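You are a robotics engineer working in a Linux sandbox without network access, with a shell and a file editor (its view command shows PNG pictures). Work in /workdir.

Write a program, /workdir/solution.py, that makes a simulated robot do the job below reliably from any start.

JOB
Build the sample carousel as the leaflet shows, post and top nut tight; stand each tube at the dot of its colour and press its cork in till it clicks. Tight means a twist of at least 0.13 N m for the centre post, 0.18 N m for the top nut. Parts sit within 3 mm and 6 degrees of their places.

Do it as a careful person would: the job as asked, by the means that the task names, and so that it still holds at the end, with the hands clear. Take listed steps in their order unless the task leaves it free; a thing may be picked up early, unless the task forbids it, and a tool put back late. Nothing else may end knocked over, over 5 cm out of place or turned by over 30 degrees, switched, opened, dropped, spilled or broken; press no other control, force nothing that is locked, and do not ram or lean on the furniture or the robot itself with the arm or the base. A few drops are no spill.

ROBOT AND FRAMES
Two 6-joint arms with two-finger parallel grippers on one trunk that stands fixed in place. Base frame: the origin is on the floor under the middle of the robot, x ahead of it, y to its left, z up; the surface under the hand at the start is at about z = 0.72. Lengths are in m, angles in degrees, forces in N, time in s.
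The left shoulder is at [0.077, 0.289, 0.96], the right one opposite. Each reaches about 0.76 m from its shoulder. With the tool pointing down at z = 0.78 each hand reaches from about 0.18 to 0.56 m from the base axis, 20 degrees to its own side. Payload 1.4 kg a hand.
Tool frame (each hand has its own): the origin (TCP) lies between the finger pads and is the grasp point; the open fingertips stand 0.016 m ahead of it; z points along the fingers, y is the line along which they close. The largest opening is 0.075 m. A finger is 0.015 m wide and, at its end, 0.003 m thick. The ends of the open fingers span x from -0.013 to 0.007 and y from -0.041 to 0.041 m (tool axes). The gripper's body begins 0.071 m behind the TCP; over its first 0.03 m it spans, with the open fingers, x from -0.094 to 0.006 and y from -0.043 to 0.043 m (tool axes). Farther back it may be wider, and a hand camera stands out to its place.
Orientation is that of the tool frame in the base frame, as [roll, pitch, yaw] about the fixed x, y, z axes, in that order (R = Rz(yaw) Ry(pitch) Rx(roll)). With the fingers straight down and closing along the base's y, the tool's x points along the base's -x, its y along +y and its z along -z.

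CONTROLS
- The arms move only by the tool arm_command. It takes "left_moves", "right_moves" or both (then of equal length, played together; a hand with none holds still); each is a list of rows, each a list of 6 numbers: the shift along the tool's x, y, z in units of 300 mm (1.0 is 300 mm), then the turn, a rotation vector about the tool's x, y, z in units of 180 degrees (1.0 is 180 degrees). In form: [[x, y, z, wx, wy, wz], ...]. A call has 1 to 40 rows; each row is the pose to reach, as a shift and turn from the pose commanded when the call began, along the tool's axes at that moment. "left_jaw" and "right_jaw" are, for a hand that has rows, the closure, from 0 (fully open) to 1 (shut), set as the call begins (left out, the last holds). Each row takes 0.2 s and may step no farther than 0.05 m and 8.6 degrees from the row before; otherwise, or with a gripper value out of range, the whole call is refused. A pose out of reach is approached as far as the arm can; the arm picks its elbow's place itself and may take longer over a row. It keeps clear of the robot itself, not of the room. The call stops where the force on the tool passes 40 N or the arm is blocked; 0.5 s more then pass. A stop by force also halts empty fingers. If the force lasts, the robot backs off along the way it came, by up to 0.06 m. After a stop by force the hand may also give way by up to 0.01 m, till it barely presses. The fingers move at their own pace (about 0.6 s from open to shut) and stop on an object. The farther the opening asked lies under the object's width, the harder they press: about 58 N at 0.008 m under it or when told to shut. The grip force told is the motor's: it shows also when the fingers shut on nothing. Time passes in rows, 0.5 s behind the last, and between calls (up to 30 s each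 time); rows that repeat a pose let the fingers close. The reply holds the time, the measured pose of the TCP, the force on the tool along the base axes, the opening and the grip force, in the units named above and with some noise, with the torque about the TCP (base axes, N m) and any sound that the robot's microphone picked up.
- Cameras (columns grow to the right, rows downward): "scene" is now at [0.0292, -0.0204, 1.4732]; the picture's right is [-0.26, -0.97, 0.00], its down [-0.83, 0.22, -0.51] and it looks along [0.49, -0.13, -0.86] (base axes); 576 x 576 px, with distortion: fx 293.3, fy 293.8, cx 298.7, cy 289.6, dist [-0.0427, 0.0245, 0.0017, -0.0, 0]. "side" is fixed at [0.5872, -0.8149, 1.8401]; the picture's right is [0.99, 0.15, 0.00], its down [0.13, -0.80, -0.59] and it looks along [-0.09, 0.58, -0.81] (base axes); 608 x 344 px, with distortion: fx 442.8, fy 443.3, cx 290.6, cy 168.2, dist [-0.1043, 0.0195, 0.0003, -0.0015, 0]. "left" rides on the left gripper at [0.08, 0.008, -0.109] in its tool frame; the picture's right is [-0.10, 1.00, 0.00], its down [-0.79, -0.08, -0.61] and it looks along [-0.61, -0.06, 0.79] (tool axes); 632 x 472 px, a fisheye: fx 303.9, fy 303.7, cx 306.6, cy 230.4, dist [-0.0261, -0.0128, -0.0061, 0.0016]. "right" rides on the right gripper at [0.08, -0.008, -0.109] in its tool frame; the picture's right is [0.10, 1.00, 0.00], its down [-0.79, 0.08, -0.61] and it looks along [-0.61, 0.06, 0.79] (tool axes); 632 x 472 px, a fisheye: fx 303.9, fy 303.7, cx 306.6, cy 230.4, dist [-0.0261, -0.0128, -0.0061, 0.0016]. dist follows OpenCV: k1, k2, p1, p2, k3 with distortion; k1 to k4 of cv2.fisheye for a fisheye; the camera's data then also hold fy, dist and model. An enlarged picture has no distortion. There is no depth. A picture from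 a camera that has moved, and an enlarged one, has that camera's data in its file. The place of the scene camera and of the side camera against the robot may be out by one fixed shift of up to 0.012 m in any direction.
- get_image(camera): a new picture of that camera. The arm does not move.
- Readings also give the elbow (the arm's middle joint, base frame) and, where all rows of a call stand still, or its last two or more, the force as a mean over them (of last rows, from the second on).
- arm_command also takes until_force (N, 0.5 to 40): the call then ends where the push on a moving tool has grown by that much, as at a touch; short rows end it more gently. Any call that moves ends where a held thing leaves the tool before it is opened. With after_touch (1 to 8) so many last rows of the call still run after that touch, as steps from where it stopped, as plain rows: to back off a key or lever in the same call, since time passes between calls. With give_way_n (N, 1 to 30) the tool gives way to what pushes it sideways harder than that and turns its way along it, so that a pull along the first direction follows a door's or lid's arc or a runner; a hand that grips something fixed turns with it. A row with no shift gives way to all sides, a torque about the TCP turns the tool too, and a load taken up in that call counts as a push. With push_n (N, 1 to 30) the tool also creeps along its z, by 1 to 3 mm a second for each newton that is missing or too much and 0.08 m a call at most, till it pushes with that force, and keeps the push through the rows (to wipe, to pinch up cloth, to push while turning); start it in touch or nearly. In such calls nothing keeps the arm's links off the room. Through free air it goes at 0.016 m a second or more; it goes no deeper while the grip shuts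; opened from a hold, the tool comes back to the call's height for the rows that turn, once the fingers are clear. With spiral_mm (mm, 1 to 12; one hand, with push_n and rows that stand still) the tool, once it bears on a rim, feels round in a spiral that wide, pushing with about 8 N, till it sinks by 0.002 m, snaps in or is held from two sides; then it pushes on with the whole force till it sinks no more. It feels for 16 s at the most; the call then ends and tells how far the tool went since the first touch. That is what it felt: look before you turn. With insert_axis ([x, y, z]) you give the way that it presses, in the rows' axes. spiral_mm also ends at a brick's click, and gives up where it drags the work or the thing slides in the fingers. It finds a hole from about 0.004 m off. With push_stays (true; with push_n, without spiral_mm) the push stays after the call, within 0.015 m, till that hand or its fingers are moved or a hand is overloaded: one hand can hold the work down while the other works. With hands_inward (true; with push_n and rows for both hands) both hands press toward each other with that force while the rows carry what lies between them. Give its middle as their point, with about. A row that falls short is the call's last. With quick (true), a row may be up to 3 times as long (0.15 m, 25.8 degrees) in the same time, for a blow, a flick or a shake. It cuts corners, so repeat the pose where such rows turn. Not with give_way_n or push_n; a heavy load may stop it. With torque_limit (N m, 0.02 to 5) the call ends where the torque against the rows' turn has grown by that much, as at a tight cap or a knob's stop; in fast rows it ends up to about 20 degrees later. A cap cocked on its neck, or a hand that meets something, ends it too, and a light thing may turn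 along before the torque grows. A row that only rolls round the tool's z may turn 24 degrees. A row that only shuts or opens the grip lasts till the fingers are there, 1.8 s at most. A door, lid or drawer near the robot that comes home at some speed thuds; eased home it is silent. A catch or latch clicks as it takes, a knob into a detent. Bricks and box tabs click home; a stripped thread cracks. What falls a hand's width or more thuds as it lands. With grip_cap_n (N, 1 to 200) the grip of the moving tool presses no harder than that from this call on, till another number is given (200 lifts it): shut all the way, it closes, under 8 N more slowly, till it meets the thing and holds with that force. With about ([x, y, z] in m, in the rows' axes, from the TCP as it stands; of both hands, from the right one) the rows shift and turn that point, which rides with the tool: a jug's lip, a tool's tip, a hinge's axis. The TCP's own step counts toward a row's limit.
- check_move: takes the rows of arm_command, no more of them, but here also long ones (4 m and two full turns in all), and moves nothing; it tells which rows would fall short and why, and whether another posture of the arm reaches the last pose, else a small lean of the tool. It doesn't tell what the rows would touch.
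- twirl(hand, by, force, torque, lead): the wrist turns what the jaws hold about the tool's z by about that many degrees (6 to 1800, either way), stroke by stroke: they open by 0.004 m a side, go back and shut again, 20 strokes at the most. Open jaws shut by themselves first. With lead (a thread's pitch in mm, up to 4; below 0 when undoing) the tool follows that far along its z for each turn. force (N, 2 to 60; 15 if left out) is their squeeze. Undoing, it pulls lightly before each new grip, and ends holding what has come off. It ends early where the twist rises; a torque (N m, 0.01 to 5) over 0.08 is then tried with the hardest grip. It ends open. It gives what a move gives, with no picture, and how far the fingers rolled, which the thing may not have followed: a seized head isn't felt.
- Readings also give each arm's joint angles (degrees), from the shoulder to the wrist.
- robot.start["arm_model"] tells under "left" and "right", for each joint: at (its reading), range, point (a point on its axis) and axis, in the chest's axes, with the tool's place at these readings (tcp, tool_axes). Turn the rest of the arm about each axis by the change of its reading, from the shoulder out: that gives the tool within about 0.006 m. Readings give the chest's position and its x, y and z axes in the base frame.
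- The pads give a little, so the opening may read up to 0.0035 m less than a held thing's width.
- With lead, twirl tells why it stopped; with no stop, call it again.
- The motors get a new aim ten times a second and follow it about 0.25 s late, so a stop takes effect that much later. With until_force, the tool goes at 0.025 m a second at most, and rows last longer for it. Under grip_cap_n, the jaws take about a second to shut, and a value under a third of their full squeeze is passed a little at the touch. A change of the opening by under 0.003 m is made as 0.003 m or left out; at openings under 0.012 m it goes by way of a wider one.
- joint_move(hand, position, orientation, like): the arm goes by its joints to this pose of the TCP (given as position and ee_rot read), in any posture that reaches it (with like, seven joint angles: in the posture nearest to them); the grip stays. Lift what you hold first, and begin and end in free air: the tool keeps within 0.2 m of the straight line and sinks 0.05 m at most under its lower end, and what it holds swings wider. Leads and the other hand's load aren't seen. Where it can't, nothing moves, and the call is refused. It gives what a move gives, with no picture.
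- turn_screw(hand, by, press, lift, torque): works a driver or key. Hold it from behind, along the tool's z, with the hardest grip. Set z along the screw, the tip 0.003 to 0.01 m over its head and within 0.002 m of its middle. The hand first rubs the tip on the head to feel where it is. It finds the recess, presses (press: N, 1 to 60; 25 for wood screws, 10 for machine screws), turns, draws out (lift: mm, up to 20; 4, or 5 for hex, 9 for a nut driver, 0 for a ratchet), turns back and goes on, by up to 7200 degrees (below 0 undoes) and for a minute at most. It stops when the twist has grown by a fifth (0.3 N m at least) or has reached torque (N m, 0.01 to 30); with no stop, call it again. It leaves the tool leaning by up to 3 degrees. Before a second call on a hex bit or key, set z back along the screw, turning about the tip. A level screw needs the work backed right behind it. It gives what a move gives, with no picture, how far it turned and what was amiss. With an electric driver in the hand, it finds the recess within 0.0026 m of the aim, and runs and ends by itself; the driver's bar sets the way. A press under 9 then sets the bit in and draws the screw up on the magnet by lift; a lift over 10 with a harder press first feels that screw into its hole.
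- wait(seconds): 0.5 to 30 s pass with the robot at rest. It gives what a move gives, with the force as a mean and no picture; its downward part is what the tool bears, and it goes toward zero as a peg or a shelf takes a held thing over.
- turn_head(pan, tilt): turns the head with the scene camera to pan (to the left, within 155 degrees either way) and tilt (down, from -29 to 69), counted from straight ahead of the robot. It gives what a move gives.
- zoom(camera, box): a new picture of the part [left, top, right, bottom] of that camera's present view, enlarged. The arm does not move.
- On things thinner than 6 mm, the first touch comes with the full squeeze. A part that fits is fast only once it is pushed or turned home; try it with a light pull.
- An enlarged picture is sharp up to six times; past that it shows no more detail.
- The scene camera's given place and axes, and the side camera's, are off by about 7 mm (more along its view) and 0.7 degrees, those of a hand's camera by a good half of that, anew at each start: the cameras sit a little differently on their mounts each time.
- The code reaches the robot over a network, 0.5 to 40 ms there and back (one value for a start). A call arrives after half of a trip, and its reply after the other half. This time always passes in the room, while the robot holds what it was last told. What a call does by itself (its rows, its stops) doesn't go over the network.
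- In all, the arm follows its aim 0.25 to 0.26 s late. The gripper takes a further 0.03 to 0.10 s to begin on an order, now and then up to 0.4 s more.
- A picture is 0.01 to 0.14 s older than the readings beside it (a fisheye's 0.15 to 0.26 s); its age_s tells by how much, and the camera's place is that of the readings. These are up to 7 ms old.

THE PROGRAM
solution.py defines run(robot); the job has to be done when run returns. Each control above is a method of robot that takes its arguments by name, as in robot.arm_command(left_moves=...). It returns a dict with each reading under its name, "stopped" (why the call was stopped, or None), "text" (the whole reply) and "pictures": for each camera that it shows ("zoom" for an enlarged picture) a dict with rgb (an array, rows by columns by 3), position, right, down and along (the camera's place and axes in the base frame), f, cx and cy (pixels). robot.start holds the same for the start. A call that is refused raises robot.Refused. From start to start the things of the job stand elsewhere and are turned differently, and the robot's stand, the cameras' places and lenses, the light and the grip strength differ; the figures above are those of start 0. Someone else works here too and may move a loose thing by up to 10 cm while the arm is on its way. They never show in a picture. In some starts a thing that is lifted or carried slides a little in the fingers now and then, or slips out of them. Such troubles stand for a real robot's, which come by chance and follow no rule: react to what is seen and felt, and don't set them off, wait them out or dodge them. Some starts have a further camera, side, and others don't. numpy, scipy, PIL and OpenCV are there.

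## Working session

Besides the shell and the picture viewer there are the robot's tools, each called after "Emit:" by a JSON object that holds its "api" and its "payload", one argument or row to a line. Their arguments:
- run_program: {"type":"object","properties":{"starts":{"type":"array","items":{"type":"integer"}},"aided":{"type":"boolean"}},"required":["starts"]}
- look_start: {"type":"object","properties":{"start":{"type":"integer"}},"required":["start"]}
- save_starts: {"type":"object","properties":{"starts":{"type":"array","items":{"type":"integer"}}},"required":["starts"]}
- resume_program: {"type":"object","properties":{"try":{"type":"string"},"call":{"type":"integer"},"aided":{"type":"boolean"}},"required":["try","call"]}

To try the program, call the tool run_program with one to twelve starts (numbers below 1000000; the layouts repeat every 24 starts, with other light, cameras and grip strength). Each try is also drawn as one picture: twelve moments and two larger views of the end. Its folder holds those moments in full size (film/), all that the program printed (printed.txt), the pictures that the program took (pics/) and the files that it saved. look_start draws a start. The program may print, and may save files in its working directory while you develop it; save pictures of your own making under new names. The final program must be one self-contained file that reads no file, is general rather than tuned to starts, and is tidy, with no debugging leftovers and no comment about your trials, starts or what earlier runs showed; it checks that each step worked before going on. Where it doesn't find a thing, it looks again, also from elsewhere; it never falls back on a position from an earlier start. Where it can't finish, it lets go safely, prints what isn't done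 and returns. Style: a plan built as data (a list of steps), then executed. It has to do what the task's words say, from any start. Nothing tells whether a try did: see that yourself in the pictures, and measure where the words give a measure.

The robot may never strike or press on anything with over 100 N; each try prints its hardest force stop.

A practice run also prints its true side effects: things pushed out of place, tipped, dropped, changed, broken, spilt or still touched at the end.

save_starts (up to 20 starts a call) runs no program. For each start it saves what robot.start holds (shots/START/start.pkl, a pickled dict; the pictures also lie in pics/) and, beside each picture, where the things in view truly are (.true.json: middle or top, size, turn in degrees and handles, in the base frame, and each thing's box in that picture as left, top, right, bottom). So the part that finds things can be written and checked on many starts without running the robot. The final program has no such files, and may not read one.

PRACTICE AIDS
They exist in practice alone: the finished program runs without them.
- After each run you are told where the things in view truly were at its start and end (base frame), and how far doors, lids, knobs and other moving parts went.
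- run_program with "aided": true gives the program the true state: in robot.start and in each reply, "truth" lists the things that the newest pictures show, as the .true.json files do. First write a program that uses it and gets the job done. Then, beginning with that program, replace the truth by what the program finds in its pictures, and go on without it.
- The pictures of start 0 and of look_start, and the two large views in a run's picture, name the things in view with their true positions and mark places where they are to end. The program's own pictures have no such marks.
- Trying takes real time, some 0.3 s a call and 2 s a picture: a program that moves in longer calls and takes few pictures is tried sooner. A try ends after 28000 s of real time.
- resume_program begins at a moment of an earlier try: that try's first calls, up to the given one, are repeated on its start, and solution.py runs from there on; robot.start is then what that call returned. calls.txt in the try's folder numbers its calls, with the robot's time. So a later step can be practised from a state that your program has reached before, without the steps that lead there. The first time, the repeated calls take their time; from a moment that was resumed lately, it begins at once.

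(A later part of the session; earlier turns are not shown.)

```bash
cd /workdir; wc -l src/*.py; cat src/00_head.py src/10_geometry.py src/15_view.py
```

```text
    12 src/00_head.py
   124 src/10_geometry.py
    99 src/15_view.py
   238 src/20_arm.py
   256 src/25_shapes.py
   135 src/30_calibration.py
   283 src/40_world.py
   195 src/45_survey.py
   217 src/50_looking.py
   325 src/60_handling.py
   233 src/70_assembly.py
   110 src/80_plan.py
  2227 total
"""Builds the sample carousel: post, disc, top nut, seven tubes, seven corks."""

import copy
import itertools
import math
from contextlib import suppress
from dataclasses import dataclass, replace
from functools import lru_cache, partial

import cv2
import numpy as np
from scipy.spatial.transform import Rotation


# ---------------------------------------------------------------------------
# Geometry
# ---------------------------------------------------------------------------

UP = np.array([0.0, 0.0, 1.0])


def unit(v):
    v = np.asarray(v, float)
    return v / np.maximum(np.linalg.norm(v, axis=-1, keepdims=True), 1e-12)


def length(v):
    return float(np.linalg.norm(v))


def wrap(angle, period=360.0):
    return (angle + period / 2) % period - period / 2


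def heading(v):
    return math.degrees(math.atan2(v[1], v[0]))


def toward(azimuth):
    return np.array([math.cos(math.radians(azimuth)), math.sin(math.radians(azimuth)), 0.0])


def rotation(vector):
    return cv2.Rodrigues(np.asarray(vector, float))[0]


def rotvec(R):
    return Rotation.from_matrix(R).as_rotvec()


def about(axis, degrees):
    return rotation(np.asarray(axis, float) * math.radians(degrees))


def frame(R=None, p=None):
    T = np.eye(4)
    if R is not None:
        T[:3, :3] = R
    if p is not None:
        T[:3, 3] = p
    return T


def inverse(T):
    return frame(T[:3, :3].T, -T[:3, :3].T @ T[:3, 3])


def carry(T, points):
    return np.asarray(points, float) @ T[:3, :3].T + T[:3, 3]


def shifted(T, offset):
    return frame(T[:3, :3], T[:3, 3] + offset)


def turned(T, R, pivot):
    """The pose T after a turn R about the point pivot."""
    return frame(R @ T[:3, :3], pivot + R @ (T[:3, 3] - pivot))


def nudge(twist):
    return frame(rotation(twist[3:]), twist[:3])


def twist_of(T):
    return np.r_[T[:3, 3], rotvec(T[:3, :3])]


def skew(v):
    return np.array([[0, -v[2], v[1]], [v[2], 0, -v[0]], [-v[1], v[0], 0.0]])


def adjoint(T):
    R = T[:3, :3]
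    return np.block([[R, skew(T[:3, 3]) @ R], [np.zeros((3, 3)), R]])


def aligning(a, b):
    """The smallest turn that takes direction a to direction b."""
    axis = np.cross(a, b)
    return rotation(unit(axis) * math.atan2(length(axis), a @ b))


def gap(A, B):
    """Distance in metres and angle in degrees between two poses."""
    twist = twist_of(inverse(A) @ B)
    return length(twist[:3]), math.degrees(length(twist[3:]))


def tool_axes(azimuth, lean, roll=0.0):
    """Fingers down, closing level, then leaned so that their tips point toward azimuth."""
    return about(UP, azimuth) @ about([0, 1, 0], -lean) @ np.diag([-1.0, 1, -1]) @ about(UP, roll)


def ring(radius, z=0.0, count=24, centre=(0, 0, 0)):
    a = np.arange(count) * 2 * np.pi / count
    return np.c_[radius * np.cos(a), radius * np.sin(a), np.full(count, z)] + centre


def best_of(options, enough):
    """The best of the (mark, thing) options, or the first whose mark is enough."""
    best = (-math.inf, None)
    for option in options:
        best = max(best, option, key=lambda either: either[0])
        if best[0] >= enough:
            break
    return best


def straight(A, B, step=0.035, turn=7.0):
    """Poses along the straight way from A to B, without A."""
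    distance, angle = gap(A, B)
    count = max(1, math.ceil(max(distance / step, angle / turn)))
    spin = rotvec(A[:3, :3].T @ B[:3, :3])
    return [frame(A[:3, :3] @ rotation(spin * s), A[:3, 3] + (B[:3, 3] - A[:3, 3]) * s)
            for s in np.arange(1, count + 1) / count]


# ---------------------------------------------------------------------------
# Pictures
# ---------------------------------------------------------------------------

class View:
    """A picture with its lens. `told` is the camera pose that came with it, `camera` the best estimate."""

    def __init__(self, picture, source):
        self.source = source
        self.rgb = np.ascontiguousarray(picture["rgb"], np.uint8)
        self.size = np.array(self.rgb.shape[1::-1])
        self.focal = np.array([picture["f"], picture.get("fy", picture["f"])], float)
        self.centre = np.array([picture["cx"], picture["cy"]], float)
        self.model = picture.get("model")
        self.dist = np.array(picture.get("dist", np.zeros(5)), float)
        axes = np.c_[picture["right"], picture["down"], picture["along"]]
        self.told = frame(Rotation.from_matrix(axes).as_matrix(), picture["position"])
        self.camera = self.told
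        self.read = self.tool = self.opening = self.blind = None
        self.smoothed, self.edge_fields = {}, {}

    def pixels(self, points):
        """Pixels of points given in the camera's frame."""
        k = self.dist
        xy = points[..., :2] / np.maximum(points[..., 2:], 1e-6)
        if self.model == "fisheye":
            off_axis = np.linalg.norm(points[..., :2], axis=-1, keepdims=True) + 1e-12
            angle = np.minimum(np.arctan2(off_axis, points[..., 2:]), 1.3)
            xy = points[..., :2] / off_axis * angle * np.polyval([k[3], k[2], k[1], k[0], 1], angle ** 2)
        elif self.model:
            xy = xy * np.polyval([k[4], k[1], k[0], 1], np.minimum((xy ** 2).sum(-1, keepdims=True), 4))
        return xy * self.focal + self.centre

    def project(self, points):
        return self.pixels(carry(inverse(self.camera), points))

    def rays(self, pixels):
        """Unit directions, in the camera's frame, through the pixels."""
        xy = ((np.asarray(pixels, float) - self.centre) / self.focal).reshape(-1, 1, 2)
        if self.model == "fisheye":
            xy = cv2.fisheye.undistortPoints(xy, np.eye(3), self.dist)
        elif self.model:
            xy = cv2.undistortPoints(xy, np.eye(3), self.dist)
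        return unit(np.c_[xy.reshape(-1, 2), np.ones(len(xy))])

    def shows(self, pixels, border=0):
        inside = ((pixels >= border) & (pixels <= self.size - 1 - border)).all(-1)
        if self.blind is not None:
            inside &= sample(self.blind, pixels) < 0.5
        return inside

    def box_around(self, points):
        """A square box in the picture around points given in the camera's frame."""
        pixels = np.clip(self.pixels(points), 0, self.size)
        low, high = pixels.min(0), pixels.max(0)
        half = np.clip((high - low).max() / 2, 55, self.size.min() / 2)
        middle = np.clip((low + high) / 2, half, self.size - half)
        return [int(round(v)) for v in np.r_[middle - half, middle + half]]

    def smooth(self, sigma=1.0):
        if sigma not in self.smoothed:
            self.smoothed[sigma] = cv2.GaussianBlur(self.rgb.astype(np.float32), (0, 0), sigma)
        return self.smoothed[sigma]

    def edges(self, sigma):
        """Per pixel, the doubled angle of the edge's normal, as a vector that is short where the edge is faint."""
        if sigma not in self.edge_fields:
            image = self.smooth(sigma)
            gx, gy = (cv2.Sobel(image, cv2.CV_32F, *order, scale=1 / 8) for order in ((1, 0), (0, 1)))
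            xx, yy, xy = (gx * gx).sum(2), (gy * gy).sum(2), (gx * gy).sum(2)
            self.edge_fields[sigma] = np.dstack([xx - yy, 2 * xy]) / (xx + yy + (3 / sigma) ** 2)[..., None]
        return self.edge_fields[sigma]


def sample(image, pixels):
    """Interpolated values of an image at an array of pixels of any shape."""
    flat = np.clip(np.reshape(pixels, (-1, 2)), -9, 9999).astype(np.float32)
    grid = np.resize(flat, (len(flat) // 1024 + 1, 1024, 2))
    values = cv2.remap(image, grid[..., 0], grid[..., 1], cv2.INTER_LINEAR, borderMode=cv2.BORDER_REPLICATE)
    return values.reshape(-1, *image.shape[2:])[:len(flat)].reshape(pixels.shape[:-1] + image.shape[2:])


def hue_saturation(rgb):
    hsv = cv2.cvtColor(np.asarray(rgb, np.float32).reshape(-1, 1, 3), cv2.COLOR_RGB2HSV).reshape(np.shape(rgb))
    return hsv[..., 0], hsv[..., 1]


def peaks(score, radius, floor):
    """Row and column of the local maxima of a map, best first."""
    score = np.asarray(score, np.float32)
    disc = cv2.getStructuringElement(cv2.MORPH_ELLIPSE, (2 * radius + 1, 2 * radius + 1))
    cells = np.argwhere((score >= cv2.dilate(score, disc)) & (score > floor))
    found = []
    for cell in cells[np.argsort(-score[tuple(cells.T)])]:
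        if all(length(cell - other) > radius for other in found):
            found.append(cell)
    return np.array(found, int).reshape(-1, 2)
```

```bash
cd /workdir; cat src/20_arm.py
```

```text
# ---------------------------------------------------------------------------
# One arm: kinematics, its calibration, motion
# ---------------------------------------------------------------------------

SHOULDER_OUT, SHOULDER_UP, UPPER_ARM = 0.02, 0.0409, 0.264
FOREARM = np.array([0.245, 0.0, 0.06])
WRIST_LINK, ROLL_LINK = 0.074, 0.0353
FLANGE = frame([[0, 0, 1], [0, 1, 0], [-1, 0, 0]], [0.131, 0, -0.044])
JOINT_AXES = np.eye(3)[[2, 1, 1, 1, 2, 0]]
JOINT_TURNS = np.array([skew(axis) for axis in JOINT_AXES])
JOINT_STIFFNESS = np.array([80, 80, 80, 10, 10, 10])
ELBOW_STRAIGHT = math.degrees(math.atan2(FOREARM[2], FOREARM[0]))
ELBOW_LEAST = 31  # any straighter, and the aim of the sagging arm is out of reach
FULL_OPENING = 0.075
MAX_ROWS = 40


class Trouble(Exception):
    """A step did not go as planned."""


class Stopped(Trouble):
    """The robot ended a move early."""


class Unseen(Trouble):
    """A picture does not show a thing where it was expected."""

    def __init__(self, thing):
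        super().__init__(f"the {thing.kind} is not seen where it should be")
        self.thing = thing


class Hand:
    """An arm with its gripper and camera.

    Poses are true poses of the fingers in the room, unless they are called `read`:
    those are what the motors report. The links' `flaws` and the camera's place `eye` convert between the two.
    """

    def __init__(self, robot, side):
        start = robot.start
        model = start["arm_model"][side]
        self.robot, self.side = robot, side
        self.sign = 1 if side == "left" else -1
        self.senses = np.array([-self.sign, 1, 1, 1, self.sign, -self.sign])
        self.root = np.add(start["chest position"], model["point"][0])
        self.bones = np.array([frame(p=p) for p in (self.root, [SHOULDER_OUT, 0, SHOULDER_UP], [0, 0, UPPER_ARM], FOREARM,
                                                    [WRIST_LINK, 0, 0], [ROLL_LINK, 0, 0])] + [FLANGE])
        self.limits = np.delete(np.array(model["range"], float), 2, axis=0)
        self.limits[2, 0] = ELBOW_LEAST
        self.reply = start
        self.lens = View(start["pictures"][side], side)
        self.mount = inverse(self.read) @ self.lens.told
        self.eye = self.mount.copy()
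        self.flaws = np.eye(4)
        self.aim, self.still = self.read, True
        self.load = self.load_pose = None
        self.clicked, self.goal, self.snags = False, self.read, []

    # Kinematics

    def links(self, joints, flaws=np.eye(4)):
        """Frames of the six links and of the tool."""
        angles = np.radians((joints - [0, 0, 90, 0, 90, 0]) * self.senses)[:, None, None]
        steps = self.bones.copy()
        steps[:6, :3, :3] += np.sin(angles) * JOINT_TURNS + (1 - np.cos(angles)) * JOINT_TURNS @ JOINT_TURNS
        return list(itertools.accumulate(steps @ flaws, np.matmul))

    def joints(self, read):
        """Joint angles for a read pose; beyond reach the elbow comes out past straight."""
        R = read[:3, :3]
        wrist = read[:3, 3] - (FLANGE[0, 3] + ROLL_LINK) * R[:, 2] + FLANGE[2, 3] * R[:, 0] - self.root
        swing = math.atan2(wrist[1], wrist[0])
        R = rotation([0, 0, -swing]) @ R
        side = math.asin(min(1.0, max(-1.0, R[1, 2])))
        pitch = math.atan2(-R[2, 2], R[0, 2])
        out = math.hypot(wrist[0], wrist[1]) - SHOULDER_OUT - WRIST_LINK * math.cos(pitch)
        up = wrist[2] - SHOULDER_UP + WRIST_LINK * math.sin(pitch)
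        span, fore = math.hypot(out, up), length(FOREARM)
        cosine = (UPPER_ARM ** 2 + span ** 2 - fore ** 2) / (2 * UPPER_ARM * span)
        upper = math.pi / 2 - math.atan2(up, out) - math.acos(min(1.0, cosine))
        lower = math.radians(ELBOW_STRAIGHT) - math.atan2(up - UPPER_ARM * math.cos(upper),
                                                          out - UPPER_ARM * math.sin(upper))
        rest = (rotation([0, pitch, 0]) @ rotation([0, 0, side])).T @ R
        joints = np.degrees([-self.sign * swing, upper, lower - upper + math.pi / 2, pitch - lower,
                             math.pi / 2 + self.sign * side, -self.sign * math.atan2(rest[2, 1], rest[1, 1])])
        joints[2] -= 100 * max(0.0, span - UPPER_ARM - fore)
        joints[3] = wrap(joints[3])
        return joints

    def distortion(self, read):
        """The true tool frame, seen from the read one."""
        joints = self.joints(read)
        return inverse(self.links(joints)[-1]) @ self.links(joints, self.flaws)[-1] @ self.mount @ inverse(self.eye)

    def to_read(self, pose, rounds=2):
        read = pose
        for _ in range(rounds):
            read = pose @ inverse(self.distortion(read))
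        return read

    def posture(self, pose):
        return self.joints(self.to_read(pose, 1))

    def pressing(self, read, push):
        """The aim beyond a read pose at which the soft joints press straight down with push newtons."""
        joints = self.joints(read)
        links = self.links(joints)
        levers = np.array([np.cross(T[:3, :3] @ axis, links[-1][:3, 3] - T[:3, 3]) for T, axis in zip(links, JOINT_AXES)])
        bends = np.degrees(-push * levers[:, 2] * self.senses / JOINT_STIFFNESS)
        return read @ inverse(links[-1]) @ self.links(joints + bends)[-1]

    def slack(self, joints):
        """Degrees to the nearest joint limit; the elbow's count half, as its last ones add no reach."""
        room = np.minimum(joints - self.limits[:, 0], self.limits[:, 1] - joints)
        room[2] /= 2
        return float(room.min())

    def bearing(self, point):
        return heading(point - self.root)

    def snagged(self, pose):
        """From 0 up, how much a pose is like the goals on the way to which something went wrong."""
        return sum(math.exp(-(length((pose - snag)[:2, 3]) / 0.05) ** 2 - np.square(pose - snag)[:3, :3].sum() / 0.09)
                   for snag in self.snags)

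    # Readings

    @property
    def read(self):
        R = Rotation.from_euler("xyz", self.reply[self.side + "_ee_rot"], degrees=True).as_matrix()
        return frame(R, self.reply[self.side + "_position"])

    @property
    def pose(self):
        return self.read @ self.distortion(self.read)

    @property
    def opening(self):
        return self.reply[self.side + "_width"]

    @property
    def holds(self):
        return self.load is not None and self.opening > self.load.grip.width / 2

    @property
    def torque(self):
        return np.array(self.reply[self.side + "_torque"])

    # Motion

    def take(self, reply):
        """Notes a reply. After a stop the robot aims at where the tool is."""
        self.reply = reply
        self.clicked |= any(sound in str(reply.get("heard")) for sound in ("snap", "click"))
        if reply["stopped"]:
            self.anchor()
            raise Stopped(f"the {self.side} hand: {reply['stopped']}")

    def play(self, aims, opening=None, **options):
        """Runs on from the last aim through further ones."""
        if opening is not None:
            options[self.side + "_jaw"] = float(np.clip(1 - opening / FULL_OPENING, 0, 1))
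        self.still = False
        for first in range(0, len(aims), MAX_ROWS):
            batch = aims[first:first + MAX_ROWS]
            rows = [twist_of(inverse(self.aim) @ T) / np.repeat([0.3, np.pi], 3) for T in batch]
            self.aim = batch[-1]
            self.take(self.robot.arm_command(**{self.side + "_moves": np.round(rows, 6).tolist()}, **options))

    def anchor(self):
        """In free air: counts the aim from where the tool is, which cancels the arm's sag."""
        self.aim = self.read

    def follow(self, poses, push=0.0, step=0.01, turn=7.0, **options):
        """Moves straight through the poses, pressing down with push newtons."""
        self.goal = poses[-1]
        stops = [self.aim] + [self.pressing(self.to_read(pose), push) for pose in poses]
        self.play([T for A, B in zip(stops, stops[1:]) for T in straight(A, B, step, turn)], **options)

    def slide(self, pose, step=0.01):
        """A straight move that starts in free air."""
        self.anchor()
        self.follow([pose], step=step)

    def rise(self, height):
        """Straight up by a height, or as far as the arm reaches."""
        poses = [shifted(self.pose, z * UP) for z in np.linspace(0, height, 12)]
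        reached = [pose for pose in poses if self.slack(self.posture(pose)) > 2]
        for _ in range(3 if reached else 0):
            self.slide(reached[-1])
            if self.pose[2, 3] > reached[-1][2, 3] - 0.008:
                break

    def settle(self, pose, tolerance=0.0008, tries=3):
        """Small corrections until friction lets the arm rest at the pose."""
        for _ in range(tries):
            distance, angle = gap(self.pose, pose)
            if distance < tolerance and angle < tolerance * 1000:
                break
            self.slide(pose)

    def jaws(self, opening, **options):
        self.play([self.aim] * 3, opening, **options)

    def pause(self, seconds=0.5):
        self.take(self.robot.wait(seconds=seconds))

    def come_to_rest(self):
        """Pictures are older than their readings, so the arm has to have stood still for a while."""
        for _ in range(6):
            if self.still:
                break
            before = self.read
            self.pause()
            self.still = gap(before, self.read)[0] < 0.0015

    # Pictures

    def look(self, points=None):
        """A picture of the hand's camera, enlarged on the given points of the room if there are any."""
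        self.come_to_rest()
        if points is None:
            picture = self.robot.get_image(camera=self.side)["pictures"][self.side]
        else:
            box = self.lens.box_around(carry(inverse(self.pose @ self.eye), points))
            picture = self.robot.zoom(camera=self.side, box=box)["pictures"]["zoom"]
        view = View(picture, self.side)
        view.read, view.opening = view.told @ inverse(self.mount), self.opening
        self.locate(view)
        return view

    def locate(self, view):
        view.tool = view.read @ self.distortion(view.read)
        view.camera = view.tool @ self.eye
```

```bash
cd /workdir; cat src/25_shapes.py src/30_calibration.py
```

```text
# ---------------------------------------------------------------------------
# The parts, and fitting their outlines to pictures
# ---------------------------------------------------------------------------

TABLE = 0.72
BASE_TOP, DOT_CIRCLE, POCKET_CIRCLE = 0.02, 0.079, 0.052
HUES = {"green": 125, "yellow": 48, "red": 0, "purple": 275, "orange": 25, "blue": 220, "pink": 335}
COLOURS = list(HUES)


@dataclass(frozen=True)
class Shape:
    """A turned part: (radius, height) along its outside from the foot up, and flat rings (x, y, z, radius)."""

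    profile: tuple
    rings: tuple = ()
    clear_above: float = 1.0
    holes: tuple = ()

    @property
    def height(self):
        return self.profile[-1][1]

    @property
    def radius(self):
        return max(r for r, _ in self.profile)

    def drums(self):
        """(radius, foot, top) of the cylinders that lie within the part."""
        return [(min(r0, r1), z0, z1) for (r0, z0), (r1, z1) in zip(self.profile, self.profile[1:]) if z1 > z0]

    def hull(self, pose, margin=0.0):
        r = self.radius + margin
        return carry(pose, np.r_[ring(r, -margin, 12), ring(r, self.height + margin, 12)])

    def outline(self, eye, spacing=0.002):
        """Points on the edges as seen from eye, and the directions of these edges."""
        points, directions = [], []
        for x, y, z, r in [(0, 0, z, r) for r, z in self.profile] + list(self.rings + self.holes):
            circle = ring(1.0, 0, int(np.clip(2 * np.pi * r / spacing, 12, 60)))
            points.append(r * circle + [x, y, z])
            directions.append(np.cross(UP, circle))
        for (r0, z0), (r1, z1) in zip(self.profile, self.profile[1:]):
            if z1 - z0 < 2 * spacing:
                continue
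            cosine = (r0 + (r1 - r0) * (eye[2] - z0) / (z1 - z0)) / max(length(eye[:2]), 1e-6)
            steps = np.linspace(0, 1, int((z1 - z0) / spacing) + 2)[1:-1, None]
            for side in (-1, 1) if abs(cosine) < 1 else ():
                out = toward(heading(eye) + side * math.degrees(math.acos(cosine)))
                foot, top = r0 * out + z0 * UP, r1 * out + z1 * UP
                points.append(foot + steps * (top - foot))
                directions.append(np.tile(unit(top - foot), (len(steps), 1)))
        return np.concatenate(points), np.concatenate(directions)

    def hides(self, pose, points, eye, swell=-0.0002):
        """Which points of the room the part, standing at pose, hides from eye."""
        start = carry(inverse(pose), points)
        way = carry(inverse(pose), eye) - start
        way[np.abs(way[:, 2]) < 1e-9, 2] = 1e-9
        nearest = -(start[:, :2] * way[:, :2]).sum(1) / ((way[:, :2] ** 2).sum(1) + 1e-12)
        hidden = np.zeros(len(start), bool)
        for radius, foot, top in self.drums():
            levels = np.array([[foot + 1e-5], [min(top, self.clear_above) - 1e-5]])
            ends = np.sort((levels - start[:, 2]) / way[:, 2], axis=0).clip(0, 1)
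            closest = start[:, :2] + nearest.clip(*ends)[:, None] * way[:, :2]
            hits = (ends[1] > ends[0]) & (np.linalg.norm(closest, axis=1) < radius + swell)
            for x, y, _, bore in self.holes:
                hits &= np.linalg.norm(start[:, :2] + ends[..., None] * way[:, :2] - [x, y], axis=2).max(0) > bore - swell
            hidden |= hits
        return hidden


@dataclass
class Stack:
    """Parts that are fixed to each other, as pairs of shape and pose."""

    parts: list

    def outline(self, eye):
        outlines = [(T, *shape.outline(carry(inverse(T), eye))) for shape, T in self.parts]
        return (np.concatenate([carry(T, points) for T, points, _ in outlines]),
                np.concatenate([directions @ T[:3, :3].T for T, _, directions in outlines]))

    def hides(self, pose, points, eye):
        return np.any([shape.hides(pose @ T, points, eye) for shape, T in self.parts], axis=0)


def seven(circle, z, radius):
    return tuple((*point, radius) for point in ring(circle, z, 7))


def millimetres(*pairs):
    return tuple((radius / 1000, height / 1000) for radius, height in pairs)


BASE = Shape(millimetres((89.7, 0), (89.7, 20)),
             seven(DOT_CIRCLE, BASE_TOP, 0.0085) + seven(POCKET_CIRCLE, BASE_TOP, 0.0132))
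POST = Shape(millimetres((10.95, 0), (10.95, 50), (2.9, 50), (2.9, 75.45), (2, 77)))
DISC = Shape(millimetres((71.7, 0), (71.7, 6), (10.4, 6), (10.4, 18)),
             ((0, 0, 0.018, 0.0034),), holes=seven(POCKET_CIRCLE, 0.006, 0.01365))
NUT = Shape(millimetres((10, 0), (10, 12), (15, 17), (15, 30), (12, 34)))
TUBE = Shape(millimetres((12.5, 0), (12.7, 24.8), (12.7, 61.7), (12.5, 95)), ((0, 0, 0.0788, 0.0107),), 0.0788)
CORK = Shape(millimetres((9.2, 0), (10.3, 2.7), (10.3, 12), (15, 12), (15, 24.5), (13.5, 26)))
FINISHED_CAROUSEL = Shape(millimetres((72, 0), (72, 123)))

FINGER_LENGTH = np.array([-110, -52, -36, -20, -9, 0, 8, 14, 16]) / 1000
FINGER_BACK = np.array([-94, -94, -50, -30.7, -23.4, -17.6, -10.4, -4.9, -3]) / 1000
FINGER_THICKNESS = np.array([26, 26, 17.9, 11.1, 7.1, 5.8, 4.2, 3.2, 2.8]) / 1000
FINGER_FRONT, BODY_FRONT = 0.005, -0.056


@dataclass
class Fingers:
    """The fingers' outline in the tool's frame, as the hand's own camera sees it."""

    opening: float

    def outline(self, eye):
        outer = np.c_[np.full(6, FINGER_FRONT), FINGER_THICKNESS[2:-1], FINGER_LENGTH[2:-1]]
        inner = np.c_[FINGER_BACK[3:-1], np.zeros(5), FINGER_LENGTH[3:-1]]
        tip = np.array([[FINGER_FRONT, 0.0022, 0.015], [FINGER_FRONT, 0.0003, 0.015]])
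        lines = [(line + [0, self.opening / 2, 0]) * [1, side, 1] for line in (outer, inner, tip) for side in (-1, 1)]
        pieces = [piece for line in lines for piece in zip(line, line[1:])]
        return (np.concatenate([np.linspace(a, b, 8)[1:-1] for a, b in pieces]),
                np.repeat([unit(b - a) for a, b in pieces], 6, axis=0))

    def hides(self, pose, points, eye):
        return np.zeros(len(points), bool)


def gripper_hides(view, points, margin=0.002):
    """Which points of the room lie behind the fingers or the body of the hand that took the view."""
    eye = (inverse(view.tool) @ view.camera)[:3, 3]
    rays = unit(carry(inverse(view.tool), points) - eye)
    depths = np.arange(0.07, 0.19, 0.003)
    x, y, z = (eye + rays[:, None] * depths[:, None]).T
    before = depths[:, None] < np.linalg.norm(points - view.camera[:3, 3], axis=1) - margin
    aside = np.abs(y) - view.opening / 2
    finger = (aside > -margin / 2) & (aside < np.interp(z, FINGER_LENGTH, FINGER_THICKNESS) + margin)
    within = (x < FINGER_FRONT + margin) & (x > np.interp(z, FINGER_LENGTH, FINGER_BACK) - margin)
    return (before & within & (z < FINGER_LENGTH[-1] + margin) & (finger | (z < BODY_FRONT))).any(0)


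def doubled(normals):
    x, y = normals[..., 0], normals[..., 1]
    return np.stack([x * x - y * y, 2 * x * y], -1)


def seen_outline(shape, pose, view, others=()):
    """The outline points that the view shows: in the part's frame, as pixels, and their normals there."""
    eye = view.camera[:3, 3]
    local, directions = shape.outline(carry(inverse(pose), eye))
    points = carry(pose, local)
    pixels = view.project(points)
    along = view.project(carry(pose, local + 1e-4 * directions)) - pixels
    keep = view.shows(pixels, 4) & ~shape.hides(pose, points, eye)
    for other in others:
        keep &= ~other.shape.hides(other.pose, points, eye, 0.0008)
    if view.tool is not None:
        keep &= ~gripper_hides(view, points)
    return local[keep], pixels[keep], unit(along[keep, ::-1] * [1, -1])


def pixels_per_metre(view, point):
    return view.focal[0] / length(point - view.camera[:3, 3])


def search(shape, pose, views, radius, others=(), across=UP):
    """The pose, shifted across a direction by up to radius, whose outline meets the most edges; and how well."""
    step = max(0.0008, radius / 20)
    shifts = np.mgrid[-radius:radius + 1e-6:step, -radius:radius + 1e-6:step, 0:1].reshape(3, -1).T
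    shifts = shifts @ aligning(UP, unit(across)).T
    total, count = -0.05 * np.linalg.norm(shifts, axis=1) / radius, 0.2
    for view in views:
        local, _, normals = seen_outline(shape, pose, view, others)
        if len(local) >= 15:
            edges = view.edges(max(1, round(0.6 * step * pixels_per_metre(view, pose[:3, 3]))))
            moved = view.project(carry(pose, local) + shifts[:, None])
            total, count = total + (sample(edges, moved) * doubled(normals)).sum(2).mean(1), count + 1
    return shifted(pose, shifts[total.argmax()]), total.max() / count


def nearest_edges(image, pixels, normals, reach):
    """How far along each normal the best edge within reach lies, and how steep it is."""
    steps = np.arange(-reach - 1.5, reach + 1.6, 0.5)
    profiles = sample(image, pixels[:, None] + steps[:, None] * normals[:, None])
    slopes = np.linalg.norm(profiles[:, 2:] - profiles[:, :-2], axis=2)
    before, at, after = slopes[:, :-2], slopes[:, 1:-1], slopes[:, 2:]
    crests = np.sqrt(at) * (at >= np.maximum(before, after)) * np.exp(-(steps[2:-2] / reach) ** 2)
    best = np.arange(len(pixels)), crests.argmax(1)
    fine = (before[best] - after[best]) / np.minimum(2 * (before[best] - 2 * at[best] + after[best]), -1e-6)
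    return steps[2:-2][best[1]] + 0.5 * fine.clip(-1, 1), at[best] * (crests[best] > 0)


def on_edges(shape, pose, view, others):
    """For each outline point that the view shows, how well it lies along an edge (up to 1), and its normal."""
    _, pixels, normals = seen_outline(shape, pose, view, others)
    edges = view.edges(max(1, round(0.0003 * pixels_per_metre(view, pose[:3, 3]))))
    return (sample(edges, pixels) * doubled(normals)).sum(1), normals


def agreement(shape, pose, views, others=()):
    """How much of the outline lies along edges, counted for the direction in which the least of it does."""
    shares = []
    for marks, normals in (on_edges(shape, pose, view, others) for view in views):
        if len(marks) >= 15:
            weights = (normals @ ring(1.0, 0, 24)[:12, :2].T) ** 4
            shares.append((marks @ weights / (weights.sum(0) + 1)).min())
    return float(np.mean(shares)) if shares else 0.0


def fit(shape, pose, views, doubt, others=(), reaches=(0.002, 0.0012, 0.0007, 0.0005), prior=None):
    """Moves the pose until the outline lies on the views' edges; also tells its agreement with them.

    doubt is how far off the prior, or else the pose, may be: three shifts and three turns in the part's axes.
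    """
    first = pose if prior is None else prior
    for reach in np.repeat(reaches, 2):
        stiffness = np.diag(1 / np.square(doubt))
        pull = stiffness @ twist_of(inverse(pose) @ first)
        for view in views:
            local, pixels, normals = seen_outline(shape, pose, view, others)
            if len(local) < 15:
                continue
            scale = pixels_per_metre(view, pose[:3, 3])
            image = view.smooth(max(1.0, round(0.00025 * scale, 0)))
            offsets, steepness = nearest_edges(image, pixels, normals, max(reach * scale, 1.5))
            effect = np.stack([((view.project(carry(pose @ nudge(e), local)) - pixels) * normals).sum(1)
                               for e in 1e-5 * np.eye(6)], 1) / 1e-5
            clear = np.clip(steepness - 1, 0, 2) / 2
            weights = clear / (1 + (2.5 * offsets / (reach * scale)) ** 2) * 30 / len(local) / (0.0002 * scale) ** 2
            stiffness += effect.T @ (effect * weights[:, None])
            pull += effect.T @ (offsets * weights)
        pose = pose @ nudge(np.linalg.solve(stiffness, pull))
    return pose, agreement(shape, pose, views, others)


def sight(shape, guesses, view, radius, doubt, others=()):
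    """Pose and agreement of a part that lies within radius of one of the guesses; doubt(pose) is as for fit.

    The first guess is the likeliest, and wins where another agrees only a little better.
    """
    across = view.camera[:3, 3] - guesses[0][:3, 3]
    found = [(*search(shape, guess, [view], radius, others, across), guess) for guess in guesses]
    fits = [fit(shape, pose, [view], doubt(guess), others, prior=guess)
            for pose, _, guess in found[:1] + sorted(found[1:], key=lambda result: -result[1])[:3]]
    best = max(fits, key=lambda result: result[1])
    return best if best[1] > fits[0][1] + 0.04 else fits[0]


def right_way_round(shape, pose, middle, view, doubt, others):
    """Of a lying part's two directions, the one for which the view shows more edges and lacks fewer."""
    other_way = sight(shape, [turned(pose, about(UP, 180), carry(pose, middle * UP))], view, 0.005, doubt, others)[0]
    return max(pose, other_way, key=lambda either: (on_edges(shape, either, view, others)[0] - 0.35).sum())


# ---------------------------------------------------------------------------
# Calibration: the base's dots show where each hand's camera truly is
# ---------------------------------------------------------------------------

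class Plan:
    """A level grid over the table, onto which pictures are laid."""

    def __init__(self, low, high, cell):
        self.low, self.cell = np.array(low, float), cell
        self.xy = np.moveaxis(np.mgrid[low[0]:high[0]:cell, low[1]:high[1]:cell], 0, -1)

    def points(self, z):
        return np.dstack([self.xy, np.full(self.xy.shape[:2], z)])

    def picture(self, view, z):
        """The view as if all that it shows lay at height z, and the cells that it covers."""
        pixels = view.project(self.points(z)).astype(np.float32)
        return sample(view.smooth(0.6), pixels), view.shows(pixels, 3)

    def place(self, cell, z):
        return np.r_[self.low + np.multiply(cell, self.cell), z]


def dot_candidates(view, z):
    """Places and hues of the coloured spots of about a dot's size."""
    plan = Plan((0.1, -0.5), (0.85, 0.5), 0.0015)
    image, covered = plan.picture(view, z)
    inner, outer = (cv2.GaussianBlur(image, (0, 0), size / plan.cell) for size in (0.004, 0.008))
    contrast = (inner - outer).max(2) / (outer.mean(2) + 20)
    hue, saturation = hue_saturation(inner)
    cells = peaks(contrast * covered * (saturation > 0.15), 7, 0.05)[:150]
    return np.array([plan.place(cell, z) for cell in cells]).reshape(-1, 3), hue[tuple(cells.T)]


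def spot_base(view):
    """A rough pose of the base from its ring of coloured dots, or None."""
    spots, hues = dot_candidates(view, TABLE + BASE_TOP)
    dots = ring(DOT_CIRCLE, BASE_TOP, 7)
    places, pattern = spots[:, 0] + 1j * spots[:, 1], dots[:, 0] + 1j * dots[:, 1]
    off_hue = np.abs(wrap(hues - np.array(list(HUES.values()))[:, None]))
    best_score, best = 3.2, None
    for (k, i), (m, j) in itertools.combinations(np.argwhere(off_hue < 22), 2):
        if (m - k) % 7 not in (2, 3, 4, 5):
            continue
        scale = (places[j] - places[i]) / (pattern[m] - pattern[k])
        if abs(abs(scale) - 1) < 0.15:
            expected = places[i] + scale * (pattern - pattern[k])
            match = 1 - (np.abs(expected[:, None] - places) / 0.014) ** 2 - (off_hue / 35) ** 2
            if match.max(1).clip(0).sum() > best_score:
                best_score, best = match.max(1).clip(0).sum(), match
    if best is None or (best.max(1) > 0).sum() < 5:
        return None
    found = best.max(1) > 0
    rays = carry(inverse(view.camera), spots[best.argmax(1)[found]])
    _, turns, shifts, _ = cv2.solvePnPGeneric(dots[found], rays[:, :2] / rays[:, 2:], np.eye(3), None,
                                              flags=cv2.SOLVEPNP_IPPE)
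    poses = [view.camera @ frame(rotation(turn.ravel()), shift.ravel()) for turn, shift in zip(turns, shifts)]
    return max(poses, key=lambda pose: pose[2, 2])


def sight_base(view):
    """The base's pose in the camera's frame, or None."""
    pose = spot_base(view)
    if pose is None:
        return None
    pose, share = fit(BASE, pose, [view], [0.05] * 3 + [0.3] * 3, reaches=(0.004, 0.003, 0.002, 0.001, 0.0005))
    return inverse(view.camera) @ pose if share > 0.45 else None


class Calibration:
    """Small twists of all links of both arms, estimated together with the base's pose."""

    NOISE = np.repeat([0.0007, math.radians(0.1)], 3)
    LINK_DOUBT = np.r_[np.c_[np.full((6, 3), 0.002), np.radians(0.15 + 1.85 * JOINT_AXES)].ravel(),
                       [0.004] * 3, [math.radians(0.5)] * 3]
    DOUBT = np.r_[LINK_DOUBT, LINK_DOUBT, 0.1, 0.1, 1e-4, 1e-4, 1e-4, 0.5]

    def __init__(self, hands, base):
        self.hands, self.sightings = hands, []
        for hand in hands:
            hand.flaws = np.eye(4)
        self.guess = frame(about(UP, heading(base[:3, 0])), [base[0, 3], base[1, 3], TABLE])
        self.state = np.zeros(len(self.DOUBT))
        self.covariance = np.diag(self.DOUBT ** 2)

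    @property
    def base(self):
        return self.guess @ nudge(self.state[-6:])

    def effect(self, hand, read):
        """How the unknowns shift the base as seen from a read pose, in units of the noise; and the camera's pose."""
        links = hand.links(hand.joints(read), hand.flaws)
        first = self.hands.index(hand) * len(self.LINK_DOUBT)
        rows = np.zeros((6, len(self.state)))
        rows[:, first:first + len(self.LINK_DOUBT)] = np.hstack([adjoint(inverse(self.base) @ T) for T in links])
        rows[:, -6:] = -np.eye(6)
        return rows / self.NOISE[:, None], links[-1] @ hand.mount

    def news(self, hand, read):
        """How much a look from a read pose would tell."""
        rows = self.effect(hand, read)[0]
        return np.linalg.slogdet(np.eye(6) + rows @ self.covariance @ rows.T)[1]

    def add(self, hand, read, sighting):
        self.sightings.append((hand, read, sighting))
        for _ in range(4):
            stiffness, pull, misses = np.diag(self.DOUBT ** -2.0), -self.state / self.DOUBT ** 2, []
            for viewer, viewpoint, seen in self.sightings:
                rows, camera = self.effect(viewer, viewpoint)
                miss = twist_of(inverse(camera @ seen) @ self.base) / self.NOISE
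                stiffness += rows.T @ rows
                pull += rows.T @ miss
                misses.append(length(miss))
            self.covariance = np.linalg.inv(stiffness)
            self.state += self.covariance @ pull
            for viewer, twists in zip(self.hands, self.state[:-6].reshape(2, 7, 6)):
                viewer.flaws = np.array([nudge(twist) for twist in twists])
        if max(misses) > 20:
            raise Trouble("the base has moved between two looks")


def locate_fingers(hand, views):
    """Finds where the camera sits on the hand: in the mean of several views only the fingers stay sharp."""
    mean = copy.copy(hand.lens)
    mean.rgb = (255 * np.mean([np.sqrt(view.rgb / 255) for view in views], axis=0)).astype(np.uint8)
    mean.camera, mean.smoothed, mean.edge_fields = hand.mount, {}, {}
    fingers = Fingers(views[0].opening)
    fits = [fit(fingers, search(fingers, frame(p=z * UP), [mean], 0.014)[0], [mean], [0.004] * 3 + [0.006] * 3)
            for z in (-0.006, 0, 0.006)]
    pose, share = max(fits, key=lambda result: result[1])
    if share < 0.2:
        raise Trouble(f"the {hand.side} camera does not show the fingers")
    hand.eye = inverse(pose) @ hand.mount
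```

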